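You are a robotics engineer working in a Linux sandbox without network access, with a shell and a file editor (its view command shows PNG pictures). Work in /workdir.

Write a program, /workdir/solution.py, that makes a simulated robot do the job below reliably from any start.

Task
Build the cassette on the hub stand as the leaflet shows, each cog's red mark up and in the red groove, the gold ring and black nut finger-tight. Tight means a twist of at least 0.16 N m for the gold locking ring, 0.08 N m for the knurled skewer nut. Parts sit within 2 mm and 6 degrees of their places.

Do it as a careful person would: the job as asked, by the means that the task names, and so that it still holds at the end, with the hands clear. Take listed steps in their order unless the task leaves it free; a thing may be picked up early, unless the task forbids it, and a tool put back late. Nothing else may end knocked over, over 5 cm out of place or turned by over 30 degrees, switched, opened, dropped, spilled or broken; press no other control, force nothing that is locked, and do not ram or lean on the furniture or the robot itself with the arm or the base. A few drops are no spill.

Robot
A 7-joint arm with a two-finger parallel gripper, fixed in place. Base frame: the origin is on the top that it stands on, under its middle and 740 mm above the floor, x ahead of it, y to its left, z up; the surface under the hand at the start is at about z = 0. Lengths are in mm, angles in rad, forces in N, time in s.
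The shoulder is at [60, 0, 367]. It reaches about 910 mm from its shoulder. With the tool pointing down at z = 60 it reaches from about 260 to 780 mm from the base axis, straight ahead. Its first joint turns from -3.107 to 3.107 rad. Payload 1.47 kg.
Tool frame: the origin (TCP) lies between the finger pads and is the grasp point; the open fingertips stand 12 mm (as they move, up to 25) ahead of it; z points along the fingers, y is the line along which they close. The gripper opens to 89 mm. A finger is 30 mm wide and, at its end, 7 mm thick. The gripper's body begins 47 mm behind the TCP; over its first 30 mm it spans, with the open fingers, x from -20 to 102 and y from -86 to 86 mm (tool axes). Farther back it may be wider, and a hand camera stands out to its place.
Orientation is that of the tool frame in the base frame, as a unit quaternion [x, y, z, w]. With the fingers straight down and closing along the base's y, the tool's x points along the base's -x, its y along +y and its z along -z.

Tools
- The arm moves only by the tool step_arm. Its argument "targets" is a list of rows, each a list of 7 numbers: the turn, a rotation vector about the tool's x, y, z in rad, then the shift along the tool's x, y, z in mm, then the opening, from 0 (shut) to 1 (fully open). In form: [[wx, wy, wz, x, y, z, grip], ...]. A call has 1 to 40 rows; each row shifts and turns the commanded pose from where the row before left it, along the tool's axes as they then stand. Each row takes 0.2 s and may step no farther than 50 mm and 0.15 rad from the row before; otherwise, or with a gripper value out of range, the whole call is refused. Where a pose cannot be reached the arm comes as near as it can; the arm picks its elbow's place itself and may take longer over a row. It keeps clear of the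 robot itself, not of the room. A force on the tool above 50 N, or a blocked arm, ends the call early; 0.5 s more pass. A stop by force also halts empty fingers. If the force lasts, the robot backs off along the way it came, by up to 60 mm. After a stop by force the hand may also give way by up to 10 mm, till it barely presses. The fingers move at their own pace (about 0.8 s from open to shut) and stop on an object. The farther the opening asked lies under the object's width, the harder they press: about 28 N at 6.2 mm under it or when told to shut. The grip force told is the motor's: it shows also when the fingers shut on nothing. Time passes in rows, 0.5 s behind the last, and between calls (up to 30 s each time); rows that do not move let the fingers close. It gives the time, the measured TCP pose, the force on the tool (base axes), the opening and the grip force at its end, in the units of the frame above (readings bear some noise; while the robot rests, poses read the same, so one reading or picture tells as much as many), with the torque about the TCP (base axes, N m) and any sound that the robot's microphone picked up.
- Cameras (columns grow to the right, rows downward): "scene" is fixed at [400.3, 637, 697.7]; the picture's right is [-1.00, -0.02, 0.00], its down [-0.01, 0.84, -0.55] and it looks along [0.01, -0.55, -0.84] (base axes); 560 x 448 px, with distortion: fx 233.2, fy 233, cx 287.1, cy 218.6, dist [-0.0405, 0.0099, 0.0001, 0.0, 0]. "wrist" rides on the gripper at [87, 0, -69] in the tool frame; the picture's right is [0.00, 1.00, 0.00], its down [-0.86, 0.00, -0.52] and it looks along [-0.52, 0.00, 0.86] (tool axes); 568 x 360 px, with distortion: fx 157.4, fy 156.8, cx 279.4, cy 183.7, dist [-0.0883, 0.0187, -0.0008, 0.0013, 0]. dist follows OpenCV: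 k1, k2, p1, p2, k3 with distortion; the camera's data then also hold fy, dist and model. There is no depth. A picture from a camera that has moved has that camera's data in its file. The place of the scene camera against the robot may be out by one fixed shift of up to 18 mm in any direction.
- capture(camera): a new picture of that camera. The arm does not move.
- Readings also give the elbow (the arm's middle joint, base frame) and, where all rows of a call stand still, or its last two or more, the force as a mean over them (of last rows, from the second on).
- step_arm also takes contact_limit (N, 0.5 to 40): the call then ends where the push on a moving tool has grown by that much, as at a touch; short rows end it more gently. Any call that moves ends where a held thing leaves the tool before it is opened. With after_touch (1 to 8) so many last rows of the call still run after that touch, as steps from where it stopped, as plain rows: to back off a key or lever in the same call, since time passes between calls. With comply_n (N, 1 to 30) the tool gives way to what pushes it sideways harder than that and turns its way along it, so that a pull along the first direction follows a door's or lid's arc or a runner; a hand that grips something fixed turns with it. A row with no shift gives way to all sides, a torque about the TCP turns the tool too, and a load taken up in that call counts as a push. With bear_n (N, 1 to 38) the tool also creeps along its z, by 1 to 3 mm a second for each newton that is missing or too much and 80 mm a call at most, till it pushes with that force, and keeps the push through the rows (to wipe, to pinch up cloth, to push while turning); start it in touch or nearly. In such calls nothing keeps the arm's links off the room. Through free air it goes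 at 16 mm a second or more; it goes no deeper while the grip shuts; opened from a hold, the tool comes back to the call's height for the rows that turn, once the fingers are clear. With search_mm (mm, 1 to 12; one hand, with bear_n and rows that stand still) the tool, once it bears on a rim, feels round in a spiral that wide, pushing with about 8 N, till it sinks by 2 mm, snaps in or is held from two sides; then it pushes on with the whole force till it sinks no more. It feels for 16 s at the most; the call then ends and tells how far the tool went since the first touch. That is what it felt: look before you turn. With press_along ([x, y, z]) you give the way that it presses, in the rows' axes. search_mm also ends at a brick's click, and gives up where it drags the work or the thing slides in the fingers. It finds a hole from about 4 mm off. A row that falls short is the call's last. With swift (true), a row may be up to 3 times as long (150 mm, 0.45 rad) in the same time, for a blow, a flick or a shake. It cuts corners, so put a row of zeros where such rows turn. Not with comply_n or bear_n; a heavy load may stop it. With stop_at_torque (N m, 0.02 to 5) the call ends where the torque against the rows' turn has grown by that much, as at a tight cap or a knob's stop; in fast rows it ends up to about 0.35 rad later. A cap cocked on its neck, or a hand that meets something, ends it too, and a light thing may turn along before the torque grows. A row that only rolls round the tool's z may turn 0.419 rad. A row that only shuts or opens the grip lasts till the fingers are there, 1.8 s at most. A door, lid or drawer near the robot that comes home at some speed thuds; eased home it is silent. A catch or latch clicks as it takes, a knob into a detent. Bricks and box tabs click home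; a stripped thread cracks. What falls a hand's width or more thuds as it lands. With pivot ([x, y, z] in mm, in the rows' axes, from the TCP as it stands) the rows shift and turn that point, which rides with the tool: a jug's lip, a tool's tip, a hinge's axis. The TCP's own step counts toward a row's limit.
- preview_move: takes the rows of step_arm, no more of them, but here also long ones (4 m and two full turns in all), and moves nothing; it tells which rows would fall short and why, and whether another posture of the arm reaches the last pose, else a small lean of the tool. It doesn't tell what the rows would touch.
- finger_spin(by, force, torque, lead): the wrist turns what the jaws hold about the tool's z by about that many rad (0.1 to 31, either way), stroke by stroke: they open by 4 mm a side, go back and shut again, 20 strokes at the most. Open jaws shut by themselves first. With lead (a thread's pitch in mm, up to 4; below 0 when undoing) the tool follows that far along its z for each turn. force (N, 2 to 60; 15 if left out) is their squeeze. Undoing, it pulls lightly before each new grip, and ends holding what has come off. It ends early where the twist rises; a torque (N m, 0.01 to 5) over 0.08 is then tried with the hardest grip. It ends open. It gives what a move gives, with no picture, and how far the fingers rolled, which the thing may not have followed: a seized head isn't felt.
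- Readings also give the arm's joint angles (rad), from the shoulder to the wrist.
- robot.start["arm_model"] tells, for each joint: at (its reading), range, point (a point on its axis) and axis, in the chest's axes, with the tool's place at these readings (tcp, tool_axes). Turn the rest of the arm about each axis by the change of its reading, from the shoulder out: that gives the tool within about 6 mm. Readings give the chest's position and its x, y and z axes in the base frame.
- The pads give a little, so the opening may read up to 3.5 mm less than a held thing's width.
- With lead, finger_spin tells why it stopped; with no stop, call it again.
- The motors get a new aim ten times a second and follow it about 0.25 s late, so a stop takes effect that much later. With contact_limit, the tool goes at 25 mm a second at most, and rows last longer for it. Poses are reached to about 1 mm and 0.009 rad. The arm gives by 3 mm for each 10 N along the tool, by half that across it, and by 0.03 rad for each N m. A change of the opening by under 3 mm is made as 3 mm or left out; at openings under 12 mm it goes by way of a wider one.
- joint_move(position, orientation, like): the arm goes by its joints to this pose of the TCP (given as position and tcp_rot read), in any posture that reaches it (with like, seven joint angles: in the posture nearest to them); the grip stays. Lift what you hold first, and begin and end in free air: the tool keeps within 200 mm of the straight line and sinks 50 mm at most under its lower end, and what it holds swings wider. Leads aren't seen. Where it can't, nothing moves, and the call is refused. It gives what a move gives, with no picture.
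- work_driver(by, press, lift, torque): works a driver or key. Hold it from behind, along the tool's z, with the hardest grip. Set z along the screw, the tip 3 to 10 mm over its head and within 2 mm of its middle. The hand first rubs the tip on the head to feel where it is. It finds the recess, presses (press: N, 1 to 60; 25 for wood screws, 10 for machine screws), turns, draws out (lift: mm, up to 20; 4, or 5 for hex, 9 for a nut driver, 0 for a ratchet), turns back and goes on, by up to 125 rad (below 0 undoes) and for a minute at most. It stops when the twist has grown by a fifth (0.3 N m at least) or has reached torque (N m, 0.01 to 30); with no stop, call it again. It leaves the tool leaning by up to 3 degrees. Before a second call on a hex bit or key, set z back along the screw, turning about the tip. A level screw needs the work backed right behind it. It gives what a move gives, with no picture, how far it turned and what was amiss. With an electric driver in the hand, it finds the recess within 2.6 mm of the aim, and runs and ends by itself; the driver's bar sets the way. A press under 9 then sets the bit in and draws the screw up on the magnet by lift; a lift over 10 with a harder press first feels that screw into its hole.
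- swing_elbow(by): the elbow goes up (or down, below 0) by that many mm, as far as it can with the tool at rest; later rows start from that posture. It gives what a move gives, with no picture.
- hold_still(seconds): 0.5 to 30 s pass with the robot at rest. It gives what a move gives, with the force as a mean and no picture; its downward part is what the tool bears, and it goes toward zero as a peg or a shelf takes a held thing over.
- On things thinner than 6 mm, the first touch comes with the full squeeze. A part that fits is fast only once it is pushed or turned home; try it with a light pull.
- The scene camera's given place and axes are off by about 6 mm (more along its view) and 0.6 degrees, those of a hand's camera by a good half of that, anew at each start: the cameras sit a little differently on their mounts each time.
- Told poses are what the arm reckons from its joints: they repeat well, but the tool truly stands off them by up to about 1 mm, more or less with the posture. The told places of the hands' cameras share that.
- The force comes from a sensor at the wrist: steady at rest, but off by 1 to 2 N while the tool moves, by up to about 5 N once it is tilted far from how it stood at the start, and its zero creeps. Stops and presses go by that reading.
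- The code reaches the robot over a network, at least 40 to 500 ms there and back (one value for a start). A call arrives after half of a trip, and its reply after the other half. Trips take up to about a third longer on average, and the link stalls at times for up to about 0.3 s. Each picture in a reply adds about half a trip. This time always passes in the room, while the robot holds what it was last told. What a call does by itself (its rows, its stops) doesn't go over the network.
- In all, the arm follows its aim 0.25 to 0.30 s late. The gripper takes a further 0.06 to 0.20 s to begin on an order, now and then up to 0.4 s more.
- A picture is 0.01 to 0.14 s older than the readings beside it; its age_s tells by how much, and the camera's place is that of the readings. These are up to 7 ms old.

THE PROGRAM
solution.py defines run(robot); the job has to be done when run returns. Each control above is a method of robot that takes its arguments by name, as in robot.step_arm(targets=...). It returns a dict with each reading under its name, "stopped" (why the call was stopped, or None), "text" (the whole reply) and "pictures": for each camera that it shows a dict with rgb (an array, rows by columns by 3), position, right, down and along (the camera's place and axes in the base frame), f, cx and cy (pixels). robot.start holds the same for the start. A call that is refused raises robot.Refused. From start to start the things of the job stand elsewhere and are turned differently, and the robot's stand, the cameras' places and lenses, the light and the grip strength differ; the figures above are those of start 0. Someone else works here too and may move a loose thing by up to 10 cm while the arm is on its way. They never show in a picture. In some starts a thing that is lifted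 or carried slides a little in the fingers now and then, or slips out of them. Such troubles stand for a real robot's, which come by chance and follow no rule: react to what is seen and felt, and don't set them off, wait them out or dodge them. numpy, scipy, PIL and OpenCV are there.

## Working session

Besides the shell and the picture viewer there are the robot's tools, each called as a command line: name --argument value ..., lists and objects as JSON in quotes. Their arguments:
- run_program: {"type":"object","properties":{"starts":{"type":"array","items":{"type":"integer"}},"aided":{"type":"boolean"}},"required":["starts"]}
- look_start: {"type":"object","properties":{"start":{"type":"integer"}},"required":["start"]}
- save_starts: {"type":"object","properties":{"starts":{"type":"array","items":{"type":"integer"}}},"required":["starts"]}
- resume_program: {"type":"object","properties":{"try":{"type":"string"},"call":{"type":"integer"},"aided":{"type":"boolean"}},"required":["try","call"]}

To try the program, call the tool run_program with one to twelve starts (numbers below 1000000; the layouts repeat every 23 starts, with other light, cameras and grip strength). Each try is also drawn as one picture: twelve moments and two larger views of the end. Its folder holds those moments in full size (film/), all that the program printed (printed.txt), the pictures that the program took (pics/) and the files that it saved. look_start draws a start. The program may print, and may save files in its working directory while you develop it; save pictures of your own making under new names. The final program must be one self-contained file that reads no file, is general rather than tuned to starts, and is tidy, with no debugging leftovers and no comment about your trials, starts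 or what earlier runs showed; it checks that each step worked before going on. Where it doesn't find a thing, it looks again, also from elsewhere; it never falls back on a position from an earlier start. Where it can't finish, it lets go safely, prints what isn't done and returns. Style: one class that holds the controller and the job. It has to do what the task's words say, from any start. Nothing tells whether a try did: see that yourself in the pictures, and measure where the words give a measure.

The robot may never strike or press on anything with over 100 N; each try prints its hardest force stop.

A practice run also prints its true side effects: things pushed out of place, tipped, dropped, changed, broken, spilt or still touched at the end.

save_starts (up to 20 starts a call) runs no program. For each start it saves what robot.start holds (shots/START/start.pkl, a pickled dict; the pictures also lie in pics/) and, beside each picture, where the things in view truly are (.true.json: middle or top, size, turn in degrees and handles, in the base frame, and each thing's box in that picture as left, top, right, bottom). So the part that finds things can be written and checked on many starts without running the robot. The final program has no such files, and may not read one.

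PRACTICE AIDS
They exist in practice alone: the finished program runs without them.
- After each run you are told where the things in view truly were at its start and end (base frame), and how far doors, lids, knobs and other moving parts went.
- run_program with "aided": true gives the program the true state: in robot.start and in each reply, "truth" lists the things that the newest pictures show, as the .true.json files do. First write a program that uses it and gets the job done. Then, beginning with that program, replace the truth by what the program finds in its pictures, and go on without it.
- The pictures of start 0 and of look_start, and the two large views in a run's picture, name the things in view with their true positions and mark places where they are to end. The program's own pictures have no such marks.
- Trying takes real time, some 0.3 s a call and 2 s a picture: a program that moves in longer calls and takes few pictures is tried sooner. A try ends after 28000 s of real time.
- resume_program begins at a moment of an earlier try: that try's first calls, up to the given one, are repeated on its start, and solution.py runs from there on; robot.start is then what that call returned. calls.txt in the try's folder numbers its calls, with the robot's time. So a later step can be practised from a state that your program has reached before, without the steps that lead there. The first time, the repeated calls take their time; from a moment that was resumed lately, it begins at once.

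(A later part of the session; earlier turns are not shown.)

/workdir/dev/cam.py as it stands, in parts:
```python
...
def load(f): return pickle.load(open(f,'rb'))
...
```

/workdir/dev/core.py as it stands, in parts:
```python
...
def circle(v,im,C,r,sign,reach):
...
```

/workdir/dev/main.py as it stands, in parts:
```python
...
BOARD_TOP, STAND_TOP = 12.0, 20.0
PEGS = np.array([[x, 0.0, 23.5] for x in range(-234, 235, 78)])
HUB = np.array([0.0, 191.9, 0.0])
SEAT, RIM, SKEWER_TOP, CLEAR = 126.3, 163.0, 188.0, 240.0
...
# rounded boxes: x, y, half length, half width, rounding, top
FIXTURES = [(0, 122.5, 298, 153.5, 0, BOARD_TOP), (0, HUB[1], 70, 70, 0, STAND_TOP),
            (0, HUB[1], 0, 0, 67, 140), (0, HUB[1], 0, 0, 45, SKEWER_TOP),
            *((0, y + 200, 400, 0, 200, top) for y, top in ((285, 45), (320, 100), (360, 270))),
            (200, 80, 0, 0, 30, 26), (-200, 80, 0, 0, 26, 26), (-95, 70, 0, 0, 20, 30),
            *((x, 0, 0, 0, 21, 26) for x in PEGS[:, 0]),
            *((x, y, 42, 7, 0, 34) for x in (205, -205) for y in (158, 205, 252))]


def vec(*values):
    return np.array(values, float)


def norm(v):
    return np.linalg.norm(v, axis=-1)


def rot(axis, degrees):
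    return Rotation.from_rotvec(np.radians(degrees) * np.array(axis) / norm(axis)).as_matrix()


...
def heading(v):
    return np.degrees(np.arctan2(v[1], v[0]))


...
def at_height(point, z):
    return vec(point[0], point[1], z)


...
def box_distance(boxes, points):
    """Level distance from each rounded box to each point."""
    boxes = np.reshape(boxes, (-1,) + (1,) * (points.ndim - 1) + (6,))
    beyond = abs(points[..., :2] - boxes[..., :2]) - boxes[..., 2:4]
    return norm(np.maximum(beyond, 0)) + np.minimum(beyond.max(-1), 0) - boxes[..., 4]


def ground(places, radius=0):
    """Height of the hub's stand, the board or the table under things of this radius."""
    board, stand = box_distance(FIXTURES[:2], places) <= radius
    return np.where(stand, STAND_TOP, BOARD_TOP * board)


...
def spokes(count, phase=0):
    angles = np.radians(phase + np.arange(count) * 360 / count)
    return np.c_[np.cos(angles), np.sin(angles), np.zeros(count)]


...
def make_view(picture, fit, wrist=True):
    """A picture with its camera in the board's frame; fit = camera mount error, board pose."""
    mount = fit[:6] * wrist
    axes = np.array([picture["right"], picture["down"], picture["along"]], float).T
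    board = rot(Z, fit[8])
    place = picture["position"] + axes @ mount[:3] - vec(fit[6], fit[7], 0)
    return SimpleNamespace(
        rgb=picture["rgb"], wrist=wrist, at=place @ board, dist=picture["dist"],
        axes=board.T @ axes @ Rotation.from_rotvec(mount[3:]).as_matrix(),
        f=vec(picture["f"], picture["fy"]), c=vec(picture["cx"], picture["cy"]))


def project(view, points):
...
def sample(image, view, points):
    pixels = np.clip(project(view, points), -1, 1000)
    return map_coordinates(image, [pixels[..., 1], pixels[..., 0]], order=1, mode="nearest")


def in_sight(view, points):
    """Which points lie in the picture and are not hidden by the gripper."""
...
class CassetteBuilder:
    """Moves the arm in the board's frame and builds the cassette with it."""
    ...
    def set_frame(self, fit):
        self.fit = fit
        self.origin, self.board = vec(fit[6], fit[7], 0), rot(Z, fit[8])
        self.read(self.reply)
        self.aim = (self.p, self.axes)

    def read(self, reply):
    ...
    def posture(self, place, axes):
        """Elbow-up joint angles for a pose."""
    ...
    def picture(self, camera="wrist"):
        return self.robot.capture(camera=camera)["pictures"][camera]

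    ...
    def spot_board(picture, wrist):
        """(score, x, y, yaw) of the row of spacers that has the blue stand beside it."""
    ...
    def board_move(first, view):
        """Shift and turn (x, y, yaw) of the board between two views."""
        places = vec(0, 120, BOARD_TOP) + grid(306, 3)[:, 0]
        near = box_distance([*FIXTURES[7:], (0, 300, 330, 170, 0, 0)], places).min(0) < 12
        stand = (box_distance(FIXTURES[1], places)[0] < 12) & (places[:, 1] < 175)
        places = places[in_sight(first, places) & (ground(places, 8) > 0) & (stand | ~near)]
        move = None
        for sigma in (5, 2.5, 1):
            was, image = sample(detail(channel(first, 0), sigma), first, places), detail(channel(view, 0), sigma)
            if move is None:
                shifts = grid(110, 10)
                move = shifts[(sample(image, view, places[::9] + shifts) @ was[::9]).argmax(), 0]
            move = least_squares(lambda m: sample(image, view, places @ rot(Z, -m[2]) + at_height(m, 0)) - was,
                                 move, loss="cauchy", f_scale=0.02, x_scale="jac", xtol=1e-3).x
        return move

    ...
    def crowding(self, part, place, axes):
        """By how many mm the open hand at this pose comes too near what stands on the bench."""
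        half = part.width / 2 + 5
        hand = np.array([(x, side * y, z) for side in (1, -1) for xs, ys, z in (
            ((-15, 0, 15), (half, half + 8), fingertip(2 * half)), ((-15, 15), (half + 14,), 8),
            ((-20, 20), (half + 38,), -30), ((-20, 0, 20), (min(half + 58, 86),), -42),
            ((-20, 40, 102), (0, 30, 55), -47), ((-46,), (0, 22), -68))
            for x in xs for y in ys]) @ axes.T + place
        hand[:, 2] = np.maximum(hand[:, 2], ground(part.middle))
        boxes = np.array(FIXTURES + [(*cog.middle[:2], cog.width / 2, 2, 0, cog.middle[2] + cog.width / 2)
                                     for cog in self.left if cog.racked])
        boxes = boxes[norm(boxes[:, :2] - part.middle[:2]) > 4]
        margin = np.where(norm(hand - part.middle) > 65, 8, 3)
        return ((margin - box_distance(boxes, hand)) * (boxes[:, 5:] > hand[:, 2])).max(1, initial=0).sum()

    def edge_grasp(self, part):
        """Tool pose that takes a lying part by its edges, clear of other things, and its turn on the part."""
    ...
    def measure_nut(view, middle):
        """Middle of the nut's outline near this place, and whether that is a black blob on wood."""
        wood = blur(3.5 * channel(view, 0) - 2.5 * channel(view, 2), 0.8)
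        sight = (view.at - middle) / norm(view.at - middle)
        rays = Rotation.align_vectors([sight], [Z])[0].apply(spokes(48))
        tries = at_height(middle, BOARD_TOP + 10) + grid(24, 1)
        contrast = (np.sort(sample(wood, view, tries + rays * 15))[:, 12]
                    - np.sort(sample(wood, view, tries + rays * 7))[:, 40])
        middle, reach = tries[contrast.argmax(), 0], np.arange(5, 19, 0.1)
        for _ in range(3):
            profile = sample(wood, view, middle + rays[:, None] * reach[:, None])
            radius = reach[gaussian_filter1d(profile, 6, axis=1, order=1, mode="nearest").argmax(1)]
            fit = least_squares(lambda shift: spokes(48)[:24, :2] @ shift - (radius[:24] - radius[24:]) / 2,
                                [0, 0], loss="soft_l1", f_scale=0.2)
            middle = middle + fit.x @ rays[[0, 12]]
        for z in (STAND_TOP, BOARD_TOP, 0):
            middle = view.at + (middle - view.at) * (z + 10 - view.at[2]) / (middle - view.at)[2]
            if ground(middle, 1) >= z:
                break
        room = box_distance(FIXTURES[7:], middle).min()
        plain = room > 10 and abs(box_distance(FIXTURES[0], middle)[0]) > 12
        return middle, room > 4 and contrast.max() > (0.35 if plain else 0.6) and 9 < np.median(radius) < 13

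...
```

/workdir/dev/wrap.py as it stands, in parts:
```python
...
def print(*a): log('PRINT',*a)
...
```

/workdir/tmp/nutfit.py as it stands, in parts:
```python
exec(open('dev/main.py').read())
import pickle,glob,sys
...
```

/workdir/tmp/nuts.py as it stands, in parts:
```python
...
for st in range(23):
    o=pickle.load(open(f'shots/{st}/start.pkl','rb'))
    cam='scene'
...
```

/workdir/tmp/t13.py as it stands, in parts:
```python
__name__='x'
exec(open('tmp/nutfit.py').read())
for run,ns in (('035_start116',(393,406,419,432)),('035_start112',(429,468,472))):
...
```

```bash
cd /workdir; cat tmp/nuts.py; cat > tmp/t14.py <<'E'
__name__='x'
import sys
exec(open('tmp/nutfit.py').read().replace('dev/main.py',sys.argv[1]))
import json
class R_:
    class Refused(Exception): pass
N={0:(-107,231),1:(105,259),2:(31,55),4:(-23,71),5:(119,91),6:(92,-53),7:(143,162),8:(122,137),14:(-96,262),16:(52,-46),17:(104,207),18:(32,89.5),20:(-39.5,68.5),21:(114,120),22:(105,146)}
for n,xy in N.items():
    d=f'shots/{n}'
    r=R_(); r.start=pickle.load(open(d+'/start.pkl','rb')); b=CassetteBuilder(r)
    found=max(b.spot_board(r.start['pictures'][k],k=='wrist') for k in('scene','wrist'))
    b.set_frame(np.r_[np.zeros(6),found[1:]])
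    part=b.left[-1]; b.left=[part]; part.middle=vec(*xy,0); part.middle[2]=ground(part.middle)+10
    place,axes,spin=b.edge_grasp(part)
    ring=(at_height(HUB,130)+spokes(360)*66.5-place)@axes
    k=norm(ring[:,:2]).argmin()
    print(n,part.middle.round(),'d',norm((part.middle-HUB)[:2]).round(),'away',round(heading(part.middle-HUB)),'yaw',round(heading(axes[:,0])),'z',axes[:,2].round(2),'shift',((part.middle-place)@axes).round(),'crowd',round(b.crowding(part,place,axes),1),'near',ring[k].round(),'q7',b.posture(place,axes)[6].round(1))
E
python3 tmp/t14.py dev/main_v4.py; echo; python3 tmp/t14.py dev/main.py
```

```text
__name__='x'
exec(open('tmp/coarse.py').read())
ims=[]
for st in range(23):
    o=pickle.load(open(f'shots/{st}/start.pkl','rb'))
    cam='scene'
    v=view(o['pictures'][cam],np.zeros(9)); v.wrist=False; b=locate(v)
    v=view(o['pictures'][cam],np.r_[np.zeros(6),b[1],b[2],np.radians(b[3])]); v.wrist=False
    im,ok,P=plan(v,vec(0,120,22),400,2); im=np.ascontiguousarray(im[::-1][70:330]).astype(np.uint8)
    cv2.putText(im,str(st),(5,15),0,.5,(0,255,255),1); ims.append(im)
ims.append(ims[0]*0)
cv2.imwrite('tmp/m.png',np.vstack([np.hstack(ims[i:i+4]) for i in range(0,24,4)])[...,::-1])
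0 [-107.  231.   22.] d 114.0 away 160 yaw 170 z [ 0.1  -0.02 -0.99] shift [-0. -0. 20.] crowd 0.0 near [-58. -10. -83.] q7 -2.5
1 [105. 259.  22.] d 125.0 away 33 yaw -60 z [ 0.03 -0.05 -1.  ] shift [-5. -0. 20.] crowd 1.9 near [  3.  58. -88.] q7 1.1
2 [31. 55. 22.] d 140.0 away -77 yaw 0 z [ 0. -0. -1.] shift [ 0. -0. 20.] crowd 0.0 near [-16. -72. -88.] q7 -0.1
4 [-23.  71.  22.] d 123.0 away -101 yaw -60 z [-0. -0. -1.] shift [-0.  0. 20.] crowd 0.0 near [-43. -37. -88.] q7 1.4
5 [119.  91.  22.] d 156.0 away -40 yaw 0 z [ 0. -0. -1.] shift [ 0. -0. 20.] crowd 0.0 near [-68. -58. -88.] q7 -0.2
6 [ 92. -53.  10.] d 262.0 away -69 yaw -80 z [-0. -0. -1.] shift [ 0. -0. 20.] crowd 0.0 near [-192.   35. -100.] q7 1.2
7 [143. 162.  22.] d 146.0 away -12 yaw 0 z [ 0. -0. -1.] shift [ 0. -0. 20.] crowd 0.0 near [-78. -16. -88.] q7 0.0
8 [122. 137.  22.] d 134.0 away -24 yaw 0 z [ 0. -0. -1.] shift [ 0. -0. 20.] crowd 0.0 near [-61. -28. -88.] q7 -0.1
14 [-96. 262.  22.] d 119.0 away 144 yaw -120 z [-0.  0. -1.] shift [-10.  -0.  20.] crowd 7.9 near [  2. -52. -88.] q7 2.0
16 [ 52. -46.  10.] d 244.0 away -78 yaw 90 z [ 0. -0. -1.] shift [ 5.  0. 20.] crowd 0.0 near [ 178.  -38. -100.] q7 -1.9
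17 [104. 207.  22.] d 105.0 away 8 yaw 0 z [-0.21 -0.   -0.98] shift [-0. -0. 20.] crowd 0.0 near [-60.   7. -78.] q7 0.0
18 [32. 90. 22.] d 107.0 away -73 yaw -70 z [-0.05  0.15 -0.99] shift [-0.  0. 20.] crowd 0.0 near [-57.  -3. -80.] q7 0.9
20 [-40.  68.  22.] d 130.0 away -108 yaw -10 z [-0. -0. -1.] shift [ 0. -0. 20.] crowd 0.0 near [  8. -63. -88.] q7 -0.1
21 [114. 120.  22.] d 135.0 away -32 yaw 0 z [ 0. -0. -1.] shift [ 0. -0. 20.] crowd 0.0 near [-58. -37. -88.] q7 -0.0
22 [105. 146.  22.] d 115.0 away -24 yaw -10 z [-0.1   0.02 -0.99] shift [-0. -0. 20.] crowd 0.0 near [-57. -13. -83.] q7 0.2

0 [-107.  231.   22.] d 114.0 away 160 yaw 170 z [ 0.1  -0.02 -0.99] shift [-0. -0. 20.] crowd 0.0 near [-58. -10. -83.] q7 -2.5
1 [105. 259.  22.] d 125.0 away 33 yaw -30 z [-0.27  0.15 -0.95] shift [-9.  0. 23.] crowd 7.2 near [-56.  60. -76.] q7 0.5
2 [31. 55. 22.] d 140.0 away -77 yaw -30 z [-0. -0. -1.] shift [ 0. -0. 20.] crowd 0.0 near [-50. -54. -88.] q7 0.5
4 [-23.  71.  22.] d 123.0 away -101 yaw -90 z [-0. -0. -1.] shift [-0.  0. 20.] crowd 0.1 near [-56. -10. -88.] q7 1.9
5 [119.  91.  22.] d 156.0 away -40 yaw 0 z [ 0. -0. -1.] shift [ 0. -0. 20.] crowd 0.0 near [-68. -58. -88.] q7 -0.2
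6 [ 92. -53.  10.] d 262.0 away -69 yaw -80 z [-0. -0. -1.] shift [ 0. -0. 20.] crowd 0.0 near [-192.   35. -100.] q7 1.2
7 [143. 162.  22.] d 146.0 away -12 yaw 0 z [ 0. -0. -1.] shift [ 0. -0. 20.] crowd 0.0 near [-78. -16. -88.] q7 0.0
8 [122. 137.  22.] d 134.0 away -24 yaw 0 z [ 0. -0. -1.] shift [ 0. -0. 20.] crowd 0.0 near [-61. -28. -88.] q7 -0.1
14 [-96. 262.  22.] d 119.0 away 144 yaw 40 z [ 0.31  0.26 -0.91] shift [ 8.  0. 25.] crowd 14.8 near [ 44.  60. -77.] q7 -2.6
16 [ 52. -46.  10.] d 244.0 away -78 yaw 90 z [ 0. -0. -1.] shift [ 5.  0. 20.] crowd 0.0 near [ 178.  -38. -100.] q7 -1.9
17 [104. 207.  22.] d 105.0 away 8 yaw 0 z [-0.21 -0.   -0.98] shift [-0. -0. 20.] crowd 0.0 near [-60.   7. -78.] q7 0.0
18 [32. 90. 22.] d 107.0 away -73 yaw -70 z [-0.05  0.15 -0.99] shift [-0.  0. 20.] crowd 0.0 near [-57.  -3. -80.] q7 0.9
20 [-40.  68.  22.] d 130.0 away -108 yaw -70 z [-0. -0. -1.] shift [ 0. -0. 20.] crowd 0.0 near [-50. -38. -88.] q7 1.0
21 [114. 120.  22.] d 135.0 away -32 yaw 0 z [ 0. -0. -1.] shift [ 0. -0. 20.] crowd 0.0 near [-58. -37. -88.] q7 -0.0
22 [105. 146.  22.] d 115.0 away -24 yaw -10 z [-0.1   0.02 -0.99] shift [-0. -0. 20.] crowd 0.0 near [-57. -13. -83.] q7 0.2
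```

```bash
cd /workdir; python3 - <<'E'
import pickle,cv2,numpy as np,glob
exec(open('dev/main.py').read())
ims=[]
for f in ['runs/035_start116/p389.pkl','runs/035_start116/p391.pkl']:
    ims.append(pickle.load(open(f,'rb'))['raw']['rgb'])
P=[pickle.load(open(f,'rb')) for f in sorted(glob.glob('runs/028_start37/p[0-9]*.pkl'))]
for p in P: print(p.get('tag'),p.get('by'),p['p'].round(),round(heading(p['R'][:,0])),p['R'][:,2].round(2),p['camera'])
s=[pickle.load(open(f'shots/{n}/start.pkl','rb'))['pictures']['scene']['rgb'] for n in (1,14)]
s=[cv2.resize(x,(568,454)) for x in s]
cv2.imwrite('tmp/m.png',cv2.resize(np.vstack([np.hstack(ims),np.hstack(s)]),None,fx=1.5,fy=1.5,interpolation=cv2.INTER_CUBIC)[...,::-1])
E
ls runs/035_start116/film; cut -c1-160 runs/028_start37/log.txt | head -30
```

```text
 survey [ -0. 110. 240.] -90 [-0. -0. -1.] wrist
 survey [ -0. 190. 227.] -10 [ 0. -0. -1.] wrist
 survey [  0. 190. 227.] 70 [ 0.  0. -1.] wrist
 survey [  0.  20. 109.] 70 [-0.  0. -1.] wrist
 survey [  1.  40. 110.] 0 [ 0.01  0.   -1.  ] wrist
the skewer nut track [  0.  80. 260.] -90 [ 0. -0. -1.] wrist
the skewer nut find [130.  90. 260.] -90 [-0.  0. -1.] wrist
the skewer nut find [-130.   90.  260.] -90 [ 0.  0. -1.] wrist
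the skewer nut find [-106.  251.   86.] -160 [ 0.15  0.05 -0.99] wrist
the skewer nut track [ -0.  80. 260.] -90 [-0. -0. -1.] wrist
the skewer nut find [129.  90. 260.] -90 [-0.  0. -1.] wrist
the skewer nut find [-131.   90.  260.] -90 [ 0.  0. -1.] wrist
the skewer nut find [-106.  251.   86.] -160 [ 0.15  0.05 -0.99] wrist
the skewer nut track [  0.  80. 260.] -90 [-0.  0. -1.] wrist
the skewer nut find [129.  90. 260.] -90 [-0.  0. -1.] wrist
the skewer nut find [-131.   90.  259.] -90 [ 0. -0. -1.] wrist
the skewer nut find [-105.  251.   86.] -160 [ 0.14  0.06 -0.99] wrist
the skewer nut track [  0.  80. 260.] -90 [-0. -0. -1.] wrist
the skewer nut find [130.  90. 260.] -90 [-0.  0. -1.] wrist
the skewer nut find [-129.   90.  260.] -90 [ 0.  0. -1.] wrist
the skewer nut find [-104.  251.   86.] -160 [ 0.19  0.07 -0.98] wrist
the skewer nut finish [ -0. 192. 204.] 132 [ 0. -0. -1.] wrist
the skewer nut run [  0.  81. 260.] 0 [-0. -0. -1.] wrist
00_0s.png
01_36s.png
02_73s.png
03_115s.png
04_166s.png
05_234s.png
06_328s.png
07_458s.png
08_629s.png
09_737s.png
10_865s.png
11_983s.png
1 6s survey/jump P(-0.4 59.9 320.3)  F(-0.4 0.1 0.0)  g 88.9 
2 7s survey P(-0.1 109.6 240.5) e(-0.1 -0.4 0.5) F(-0.3 0.3 0.1)  g 88.9 
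4 10s survey P(-0.1 190.4 227.4) e(-0.1 0.4 -0.6) F(-0.2 0.1 0.0)  g 88.9 
6 13s survey P(0.5 189.9 227.4) e(0.5 -0.1 -0.6) F(0.2 0.2 -0.1)  g 88.9 
8 14s survey P(0.5 19.8 109.2) e(0.5 -0.2 -0.8) F(0.1 0.2 0.4)  g 88.9 
10 17s survey P(0.6 40.2 109.6) e(0.6 0.2 -0.4) F(-0.2 0.1 0.2)  g 88.9 
fit (-2.316 0.056 5.027 -0.000 0.002 0.005 603.790 83.572 40.437)
== the skewer nut
12 19s withdraw P(-0.4 37.9 240.9) e(0.5 0.5 0.9) F(-0.2 0.3 0.0)  g 88.9 
13 22s track/jump P(0.0 80.2 259.8)  F(-0.0 0.1 0.0)  g 88.9 
14 23s track/grip P(0.1 80.0 259.6) e(0.1 -0.0 -0.4) F(-0.0 -0.0 0.0)  g 88.9 
MOVE (0.00 0.00 0.00)
16 26s track/jump P(0.1 79.8 260.3) e(0.1 -0.2 0.3) F(-0.1 -0.0 0.3)  g 88.9 
17 28s find/jump P(0.1 79.8 259.7) e(0.1 -0.2 -0.3) F(-0.3 0.3 -0.1)  g 88.9 
18 29s find P(130.5 90.0 259.8) e(0.5 0.0 -0.2) F(-0.4 -0.2 0.1)  g 88.9 
20 31s find P(-130.1 89.9 259.8) e(-0.1 -0.1 -0.2) F(-0.2 0.1 0.1)  g 88.9 
22 35s find/jump P(-105.6 251.1 269.9)  F(-0.3 0.1 0.1)  g 88.9 
23 36s find P(-105.7 250.8 86.0) e(-0.1 -0.5 0.0) F(-0.4 0.2 0.3)  g 88.9 
FOUND (-96.8 261.5 22.0) 0.0 []
25 40s reach_over P(-100.6 255.0 63.3) e(-0.3 -0.4 -0.1) F(-0.2 0.3 0.1)  g 29.9 
26 42s take/feel P(-99.7 255.2 47.2)  F(-0.5 0.2 0.1)  g 29.9 STOP
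PRINT Trouble with the skewer nut: the fingers met something beside it
27 43s mount/grip P(-100.5 254.7 46.9) e(-0.9 -0.6 -0.3) F(0.1 0.1 0.3)  g 29.9 
28 45s withdraw P(-101.2 255.5 239.9) e(-1.5 0.2 -0.1) F(-0.2 0.2 -0.2)  g 29.9 
29 47s track/jump P(0.5 79.4 259.4)  F(-0.5 0.4 0.1)  g 29.9 
30 48s track/grip P(-0.2 79.9 259.6) e(-0.2 -0.1 -0.4) F(-0.2 0.0 0.1)  g 88.9 
MOVE (0.04 -0.18 0.00)
32 51s track/jump P(0.2 80.2 259.9) e(0.2 0.2 -0.1) F(-0.3 0.1 0.0)  g 88.9 
33 54s find/jump P(-0.2 80.1 259.7) e(-0.2 0.1 -0.3) F(-0.3 0.1 0.2)  g 88.9 
34 55s find P(129.5 89.7 260.0) e(-0.5 -0.3 0.0) F(-0.5 -0.1 -0.3)  g 88.9 
```

View /workdir/tmp/m.png

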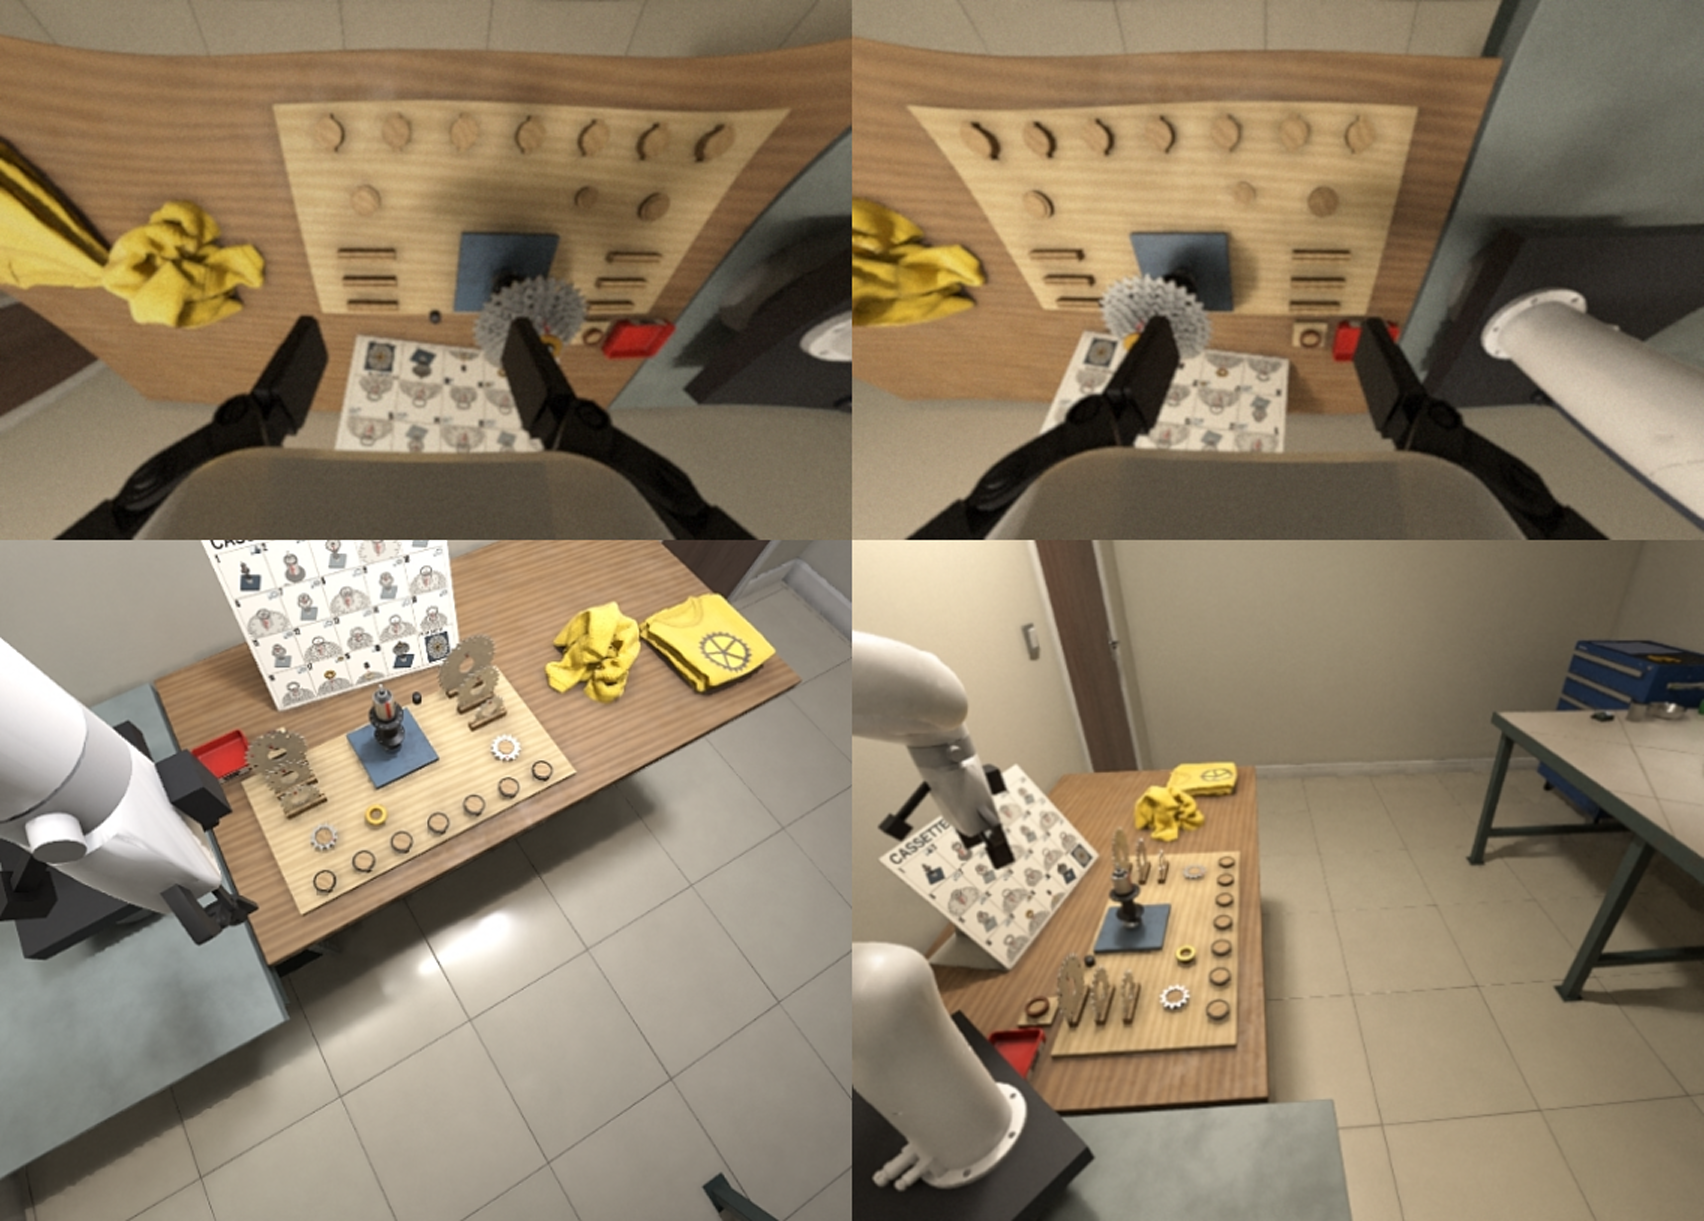

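```bash
cd /workdir; cat > tmp/t15.py <<'E'
__name__='x'
exec(open('tmp/nutfit.py').read())
B=CassetteBuilder; ims=[]
for n in range(23):
    st=pickle.load(open(f'shots/{n}/start.pkl','rb'))
    found=B.spot_board(st['pictures']['scene'],False)
    v=make_view(st['pictures']['scene'],np.r_[np.zeros(6),found[1:]],False)
    if n==14:
        px=np.array([(101.9,281.6),(161.7,205.9),(18.4,208.5),(109.1,148.7)])
        def C(q):
            x,y,yaw,w,h,t=q; R=rot(Z,yaw); u=R@X; up=R@vec(0,np.cos(np.radians(t)),np.sin(np.radians(t)))
            o=vec(x,y,2); return np.array([o-u*w/2,o+u*w/2,o-u*w/2+up*h,o+u*w/2+up*h])
        r=least_squares(lambda q:(project(v,C(q))-px).ravel(),[0,350,0,400,300,50]); print(r.x.round(1),r.fun.round(1)); print(C(r.x).round())
    x,y=np.meshgrid(np.arange(-400,401,2.),np.arange(560,180,-2.))
    P=np.stack([x,y,0*x],-1)
    im=np.stack([sample(v.rgb[...,k].astype(np.float32),v,P) for k in range(3)],-1).astype(np.uint8).copy()
    for yy in (300,350,400): im[(560-yy)//2,::4]=(0,255,0)
    im[::4,200]=(0,255,0)
    cv2.putText(im,str(n),(5,15),0,.5,(0,255,255),1); ims.append(im)
ims.append(ims[0]*0)
cv2.imwrite('tmp/m.png',np.vstack([np.hstack(ims[i:i+4]) for i in range(0,24,4)])[...,::-1])
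E
python3 tmp/t15.py
```

```text
[124.6 398.5 -10.8 425.5 297.2  59.8] [ 0.  -0.7  0.   0.8 -0.1  0.7  0.1 -0.9]
[[-84. 438.   2.]
 [334. 359.   2.]
 [-56. 585. 259.]
 [362. 506. 259.]]
```

View /workdir/tmp/m.png

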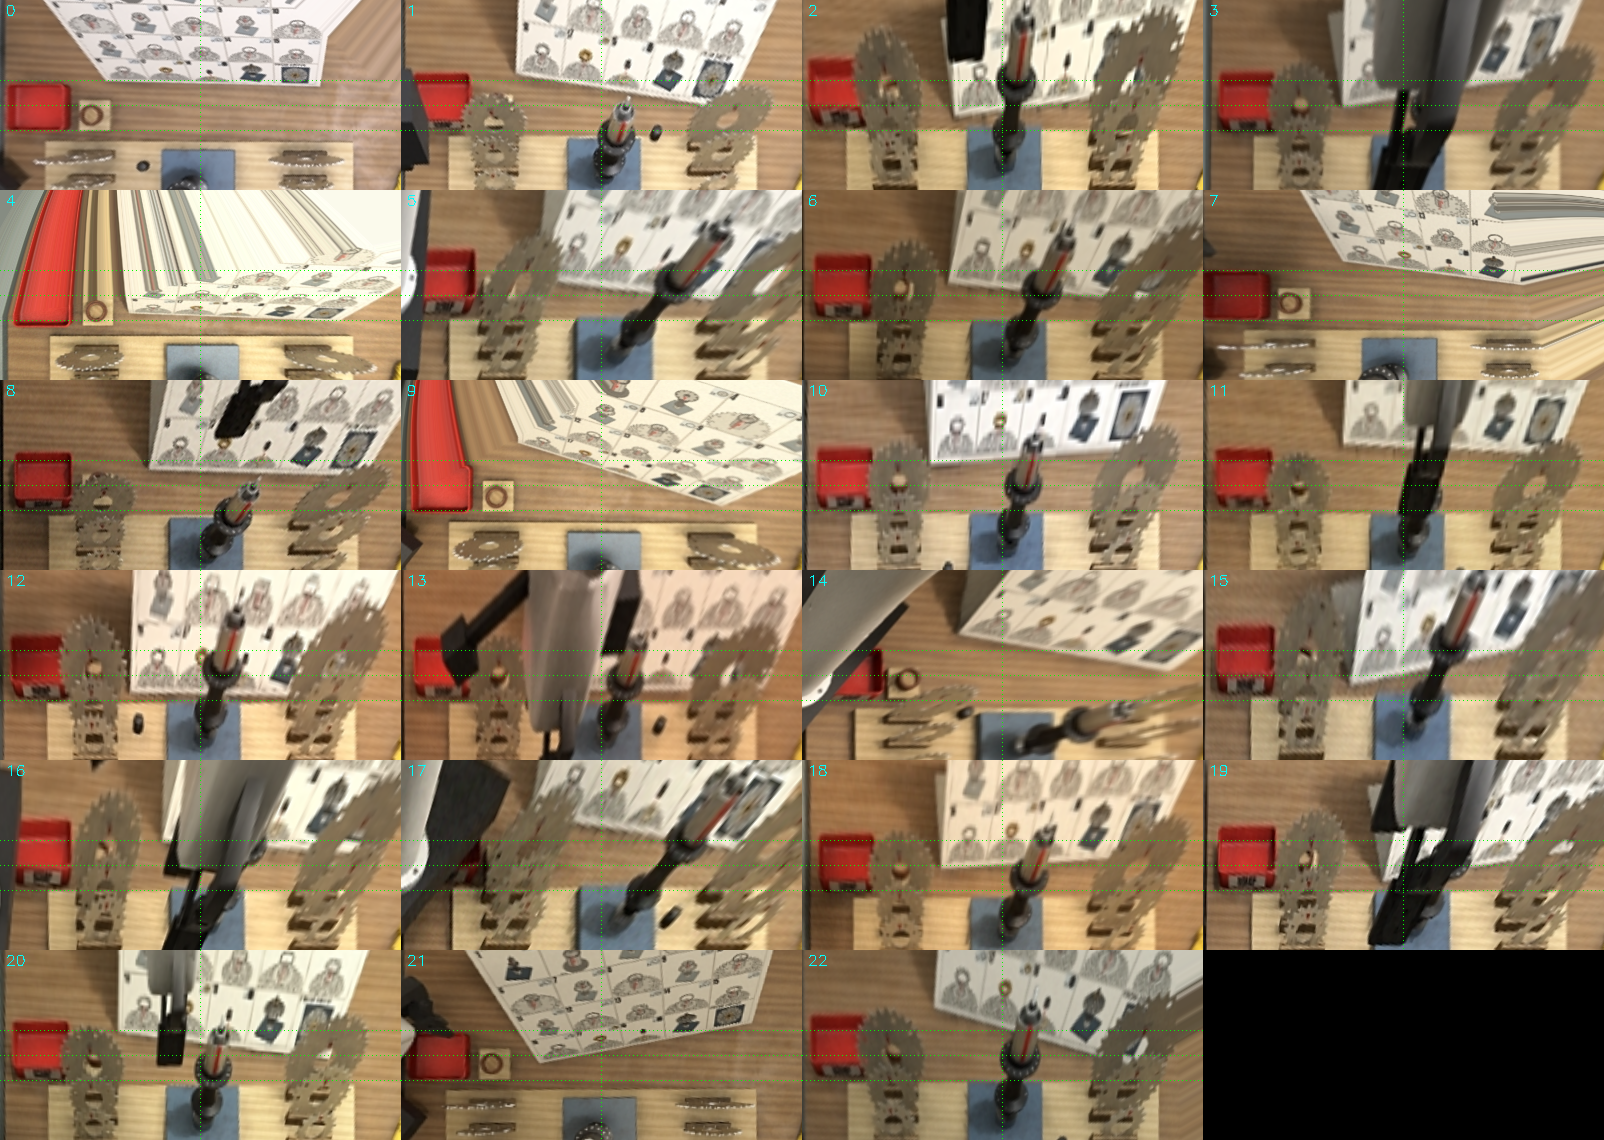

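```bash
cd /workdir; python3 - <<'E'
s=open('dev/main.py').read()
def rep(a,b,n=1):
    global s
    assert s.count(a)==n,(s.count(a),a)
    s=s.replace(a,b)
rep('''FIXTURES = [(0, 122.5, 298, 153.5, 0, BOARD_TOP), (0, HUB[1], 70, 70, 0, STAND_TOP),
            (0, HUB[1], 0, 0, 67, 140), (0, HUB[1], 0, 0, 45, SKEWER_TOP),
            *((0, y + 200, 400, 0, 200, top) for y, top in ((285, 45), (320, 100), (360, 270))),
            (200, 80, 0, 0, 30, 26), (-200, 80, 0, 0, 26, 26), (-95, 70, 0, 0, 20, 30),
            *((x, 0, 0, 0, 21, 26) for x in PEGS[:, 0]),
            *((x, y, 42, 7, 0, 34) for x in (205, -205) for y in (158, 205, 252))]
''','''HOLDERS = [(200, 80, 0, 0, 30, 26), (-200, 80, 0, 0, 26, 26), (-95, 70, 0, 0, 20, 30),
           *((x, 0, 0, 0, 21, 26) for x in PEGS[:, 0]),
           *((x, y, 42, 7, 0, 34) for x in (205, -205) for y in (158, 205, 252))]
LEAFLET = [(0, y + 200, 400, 0, 200, top) for y, top in ((290, 45), (333, 75), (350, 100), (365, 270))]
FIXTURES = [(0, 122.5, 298, 153.5, 0, BOARD_TOP), (0, HUB[1], 70, 70, 0, STAND_TOP),
            (0, HUB[1], 0, 0, 67, 140), (0, HUB[1], 0, 0, 45, SKEWER_TOP), *LEAFLET, *HOLDERS]
''')
rep('[*FIXTURES[7:], ','[*HOLDERS, ')
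rep('box_distance(FIXTURES[7:], middle)','box_distance(HOLDERS, middle)')
open('dev/main.py','w').write(s)
E
grep -n "FIXTURES" dev/main.py | cut -c1-150; sed -i 's/22:(105,146)}/22:(105,146),12:(-122,235),13:(108,235),10:(-105,180)}/' tmp/t14.py; python3 tmp/t14.py dev/main.py
```

```text
39:FIXTURES = [(0, 122.5, 298, 153.5, 0, BOARD_TOP), (0, HUB[1], 70, 70, 0, STAND_TOP),
95:    board, stand = box_distance(FIXTURES[:2], places) <= radius
481:        stand = (box_distance(FIXTURES[1], places)[0] < 12) & (places[:, 1] < 175)
537:        boxes = np.array(FIXTURES + [(*cog.middle[:2], cog.width / 2, 2, 0, cog.middle[2] + cog.width / 2)
914:        return best_places(places, total / count * (box_distance(FIXTURES[2:], places).min(0) > 4), 0.15, 21)
937:        plain = room > 10 and abs(box_distance(FIXTURES[0], middle)[0]) > 12
0 [-107.  231.   22.] d 114.0 away 160 yaw 150 z [ 0.09 -0.05 -0.99] shift [ 0.  0. 20.] crowd 0.0 near [-58.   9. -83.] q7 -2.1
1 [105. 259.  22.] d 125.0 away 33 yaw 0 z [-0.05 -0.   -1.  ] shift [-0. -0. 20.] crowd 0.5 near [-54.  33. -85.] q7 0.0
2 [31. 55. 22.] d 140.0 away -77 yaw -30 z [-0. -0. -1.] shift [ 0. -0. 20.] crowd 0.0 near [-50. -54. -88.] q7 0.5
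4 [-23.  71.  22.] d 123.0 away -101 yaw -90 z [-0. -0. -1.] shift [-0.  0. 20.] crowd 0.1 near [-56. -10. -88.] q7 1.9
5 [119.  91.  22.] d 156.0 away -40 yaw 0 z [ 0. -0. -1.] shift [ 0. -0. 20.] crowd 0.0 near [-68. -58. -88.] q7 -0.2
6 [ 92. -53.  10.] d 262.0 away -69 yaw -80 z [-0. -0. -1.] shift [ 0. -0. 20.] crowd 0.0 near [-192.   35. -100.] q7 1.2
7 [143. 162.  22.] d 146.0 away -12 yaw 0 z [ 0. -0. -1.] shift [ 0. -0. 20.] crowd 0.0 near [-78. -16. -88.] q7 0.0
8 [122. 137.  22.] d 134.0 away -24 yaw 0 z [ 0. -0. -1.] shift [ 0. -0. 20.] crowd 0.0 near [-61. -28. -88.] q7 -0.1
14 [-96. 262.  22.] d 119.0 away 144 yaw -160 z [ 0.29  0.11 -0.95] shift [-5.  0. 21.] crowd 3.8 near [-55. -53. -76.] q7 2.7
16 [ 52. -46.  10.] d 244.0 away -78 yaw 90 z [ 0. -0. -1.] shift [ 5.  0. 20.] crowd 0.0 near [ 178.  -38. -100.] q7 -1.9
17 [104. 207.  22.] d 105.0 away 8 yaw 0 z [-0.21 -0.   -0.98] shift [-0. -0. 20.] crowd 0.0 near [-60.   7. -78.] q7 0.0
18 [32. 90. 22.] d 107.0 away -73 yaw -70 z [-0.05  0.15 -0.99] shift [-0.  0. 20.] crowd 0.0 near [-57.  -3. -80.] q7 0.9
20 [-40.  68.  22.] d 130.0 away -108 yaw -70 z [-0. -0. -1.] shift [ 0. -0. 20.] crowd 0.0 near [-50. -38. -88.] q7 1.0
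21 [114. 120.  22.] d 135.0 away -32 yaw 0 z [ 0. -0. -1.] shift [ 0. -0. 20.] crowd 0.0 near [-58. -37. -88.] q7 -0.0
22 [105. 146.  22.] d 115.0 away -24 yaw -10 z [-0.1   0.02 -0.99] shift [-0. -0. 20.] crowd 0.0 near [-57. -13. -83.] q7 0.2
12 [-122.  235.   22.] d 129.0 away 161 yaw 150 z [ 0.  0. -1.] shift [ 0. -0. 20.] crowd 0.0 near [-62.  11. -88.] q7 -2.2
13 [108. 235.  22.] d 116.0 away 22 yaw 20 z [-0.05 -0.02 -1.  ] shift [-0. -0. 20.] crowd 0.0 near [-55.   1. -85.] q7 -0.1
10 [-105.  180.   22.] d 106.0 away -174 yaw 170 z [ 0.2  -0.04 -0.98] shift [ 0.  0. 20.] crowd 0.0 near [-58.  14. -78.] q7 -2.6
```

```bash
cd /workdir; cat > tmp/t16.py <<'E'
__name__='x'
exec(open('tmp/nutfit.py').read())
B=CassetteBuilder; ims=[]
for n in range(23):
    st=pickle.load(open(f'shots/{n}/start.pkl','rb'))
    v=make_view(st['pictures']['scene'],np.zeros(9),False)
    p=np.array(st['position']); R=Rotation.from_quat(st['tcp_rot']).as_matrix()
    c=p+R@[40,0,-90]; d=norm(c-v.at)
    if not in_sight(v,c) or d>700: continue
    w=(c-v.at)/d; u=np.cross(w,Z); u/=norm(u); dn=np.cross(w,u)
    a,b=np.meshgrid(np.arange(-160,160,1.),np.arange(-160,160,1.))
    P=c+a[...,None]*u+b[...,None]*dn
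    im=np.stack([sample(v.rgb[...,k].astype(np.float32),v,P) for k in range(3)],-1); im=(255*(im/255)**.7).astype(np.uint8).copy()
    for q in [(102,y,-58) for y in(-55,-25,0,25,55)]+[(0,86,-60),(0,-86,-60),(0,44,12),(0,-44,12),(-46,0,-68)]:
        r=p+R@q-v.at; r=r*d/(r@w); cv2.circle(im,(int(160+r@u),int(160+r@dn)),2,(0,255,0),-1)
    cv2.putText(im,f'{n} {(w@R).round(1)}',(5,15),0,.5,(255,0,0),1); ims.append(im)
print(len(ims)); ims=(ims+[ims[0]*0]*15)[:15]
cv2.imwrite('tmp/m.png',np.vstack([np.hstack(ims[i:i+5]) for i in range(0,15,5)])[...,::-1])
E
python3 tmp/t16.py
```

```text
19
```

View /workdir/tmp/m.png

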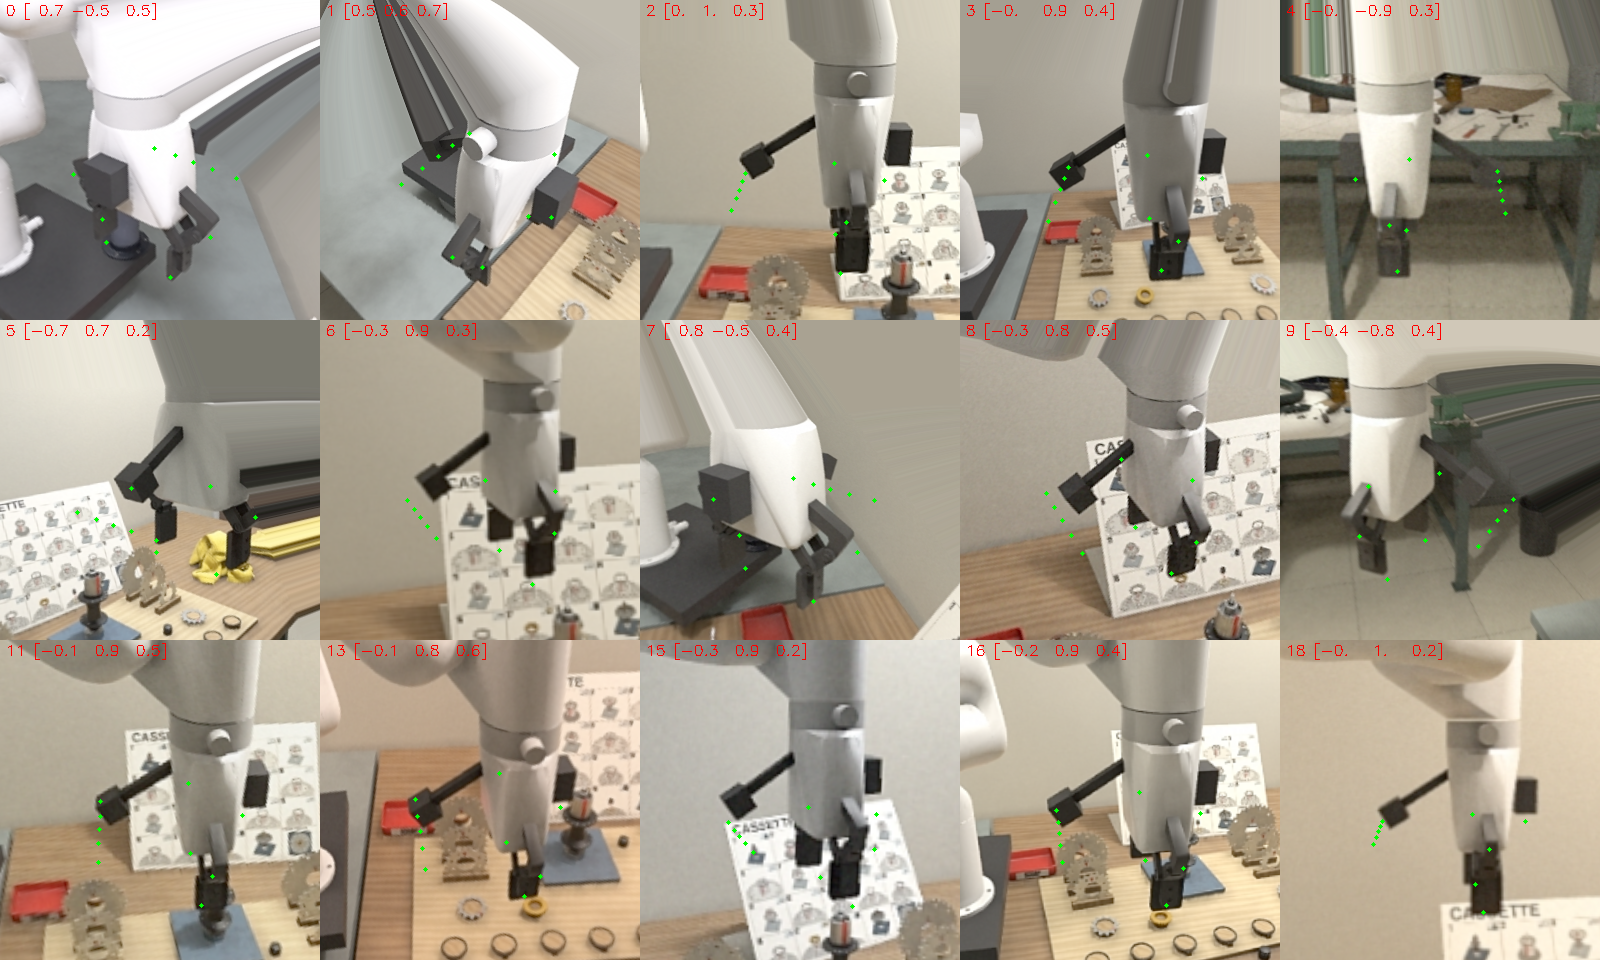

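```bash
cd /workdir; python3 - <<'E'
s=open('dev/main.py').read()
def rep(a,b,n=1):
    global s
    assert s.count(a)==n,(s.count(a),a)
    s=s.replace(a,b)
rep('''            ((-20, 40, 102), (0, 30, 55), -47), ((-46,), (0, 22), -68))''','''            ((-24, 24), (0, 45), -47), ((50, 80, 108), (0, 18), -60), ((-55,), (0, 22), -82), ((-32, 32), (48,), -82))''')
open('dev/main.py','w').write(s)
E
python3 tmp/t14.py dev/main.py
```

```text
0 [-107.  231.   22.] d 114.0 away 160 yaw 160 z [ 0.15 -0.05 -0.99] shift [-0. -0. 20.] crowd 0.0 near [-64.  -0. -79.] q7 -2.3
1 [105. 259.  22.] d 125.0 away 33 yaw 0 z [-0.1  -0.   -0.99] shift [ 0. -0. 20.] crowd 0.5 near [-58.  34. -82.] q7 0.0
2 [31. 55. 22.] d 140.0 away -77 yaw -30 z [-0. -0. -1.] shift [ 0. -0. 20.] crowd 0.0 near [-50. -54. -88.] q7 0.5
4 [-23.  71.  22.] d 123.0 away -101 yaw -60 z [-0.05  0.09 -0.99] shift [ 0.  0. 20.] crowd 0.0 near [-52. -39. -83.] q7 1.2
5 [119.  91.  22.] d 156.0 away -40 yaw 0 z [ 0. -0. -1.] shift [ 0. -0. 20.] crowd 0.0 near [-68. -58. -88.] q7 -0.2
6 [ 92. -53.  10.] d 262.0 away -69 yaw -80 z [-0. -0. -1.] shift [ 0. -0. 20.] crowd 0.0 near [-192.   35. -100.] q7 1.2
7 [143. 162.  22.] d 146.0 away -12 yaw 0 z [ 0. -0. -1.] shift [ 0. -0. 20.] crowd 0.0 near [-78. -16. -88.] q7 0.0
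8 [122. 137.  22.] d 134.0 away -24 yaw -10 z [-0. -0. -1.] shift [ 0. -0. 20.] crowd 0.0 near [-65. -17. -88.] q7 0.0
14 [-96. 262.  22.] d 119.0 away 144 yaw -90 z [-0.   -0.26 -0.97] shift [ 5.  0. 20.] crowd 0.0 near [ 54. -50. -79.] q7 2.0
16 [ 52. -46.  10.] d 244.0 away -78 yaw 90 z [ 0. -0. -1.] shift [ 5.  0. 20.] crowd 0.0 near [ 178.  -38. -100.] q7 -1.9
17 [104. 207.  22.] d 105.0 away 8 yaw 0 z [-0.26 -0.   -0.97] shift [ 0. -0. 20.] crowd 0.0 near [-65.   7. -74.] q7 0.0
18 [32. 90. 22.] d 107.0 away -73 yaw -70 z [-0.07  0.2  -0.98] shift [-0. -0. 20.] crowd 0.3 near [-62.  -3. -77.] q7 0.9
20 [-40.  68.  22.] d 130.0 away -108 yaw -70 z [-0. -0. -1.] shift [ 0. -0. 20.] crowd 0.6 near [-50. -38. -88.] q7 1.0
21 [114. 120.  22.] d 135.0 away -32 yaw 0 z [ 0. -0. -1.] shift [ 0. -0. 20.] crowd 0.0 near [-58. -37. -88.] q7 -0.0
22 [105. 146.  22.] d 115.0 away -24 yaw -20 z [-0.15  0.05 -0.99] shift [-0. -0. 20.] crowd 0.0 near [-64.  -4. -79.] q7 0.3
12 [-122.  235.   22.] d 129.0 away 161 yaw 30 z [ 0.09  0.05 -0.99] shift [-0.  0. 20.] crowd 0.0 near [ 49.  50. -83.] q7 -0.1
13 [108. 235.  22.] d 116.0 away 22 yaw 10 z [-0.15 -0.03 -0.99] shift [ 0.  0. 20.] crowd 0.0 near [-65.  12. -79.] q7 0.1
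10 [-105.  180.   22.] d 106.0 away -174 yaw 170 z [ 0.25 -0.04 -0.97] shift [-0.  0. 20.] crowd 0.0 near [-63.  15. -75.] q7 -2.6
```

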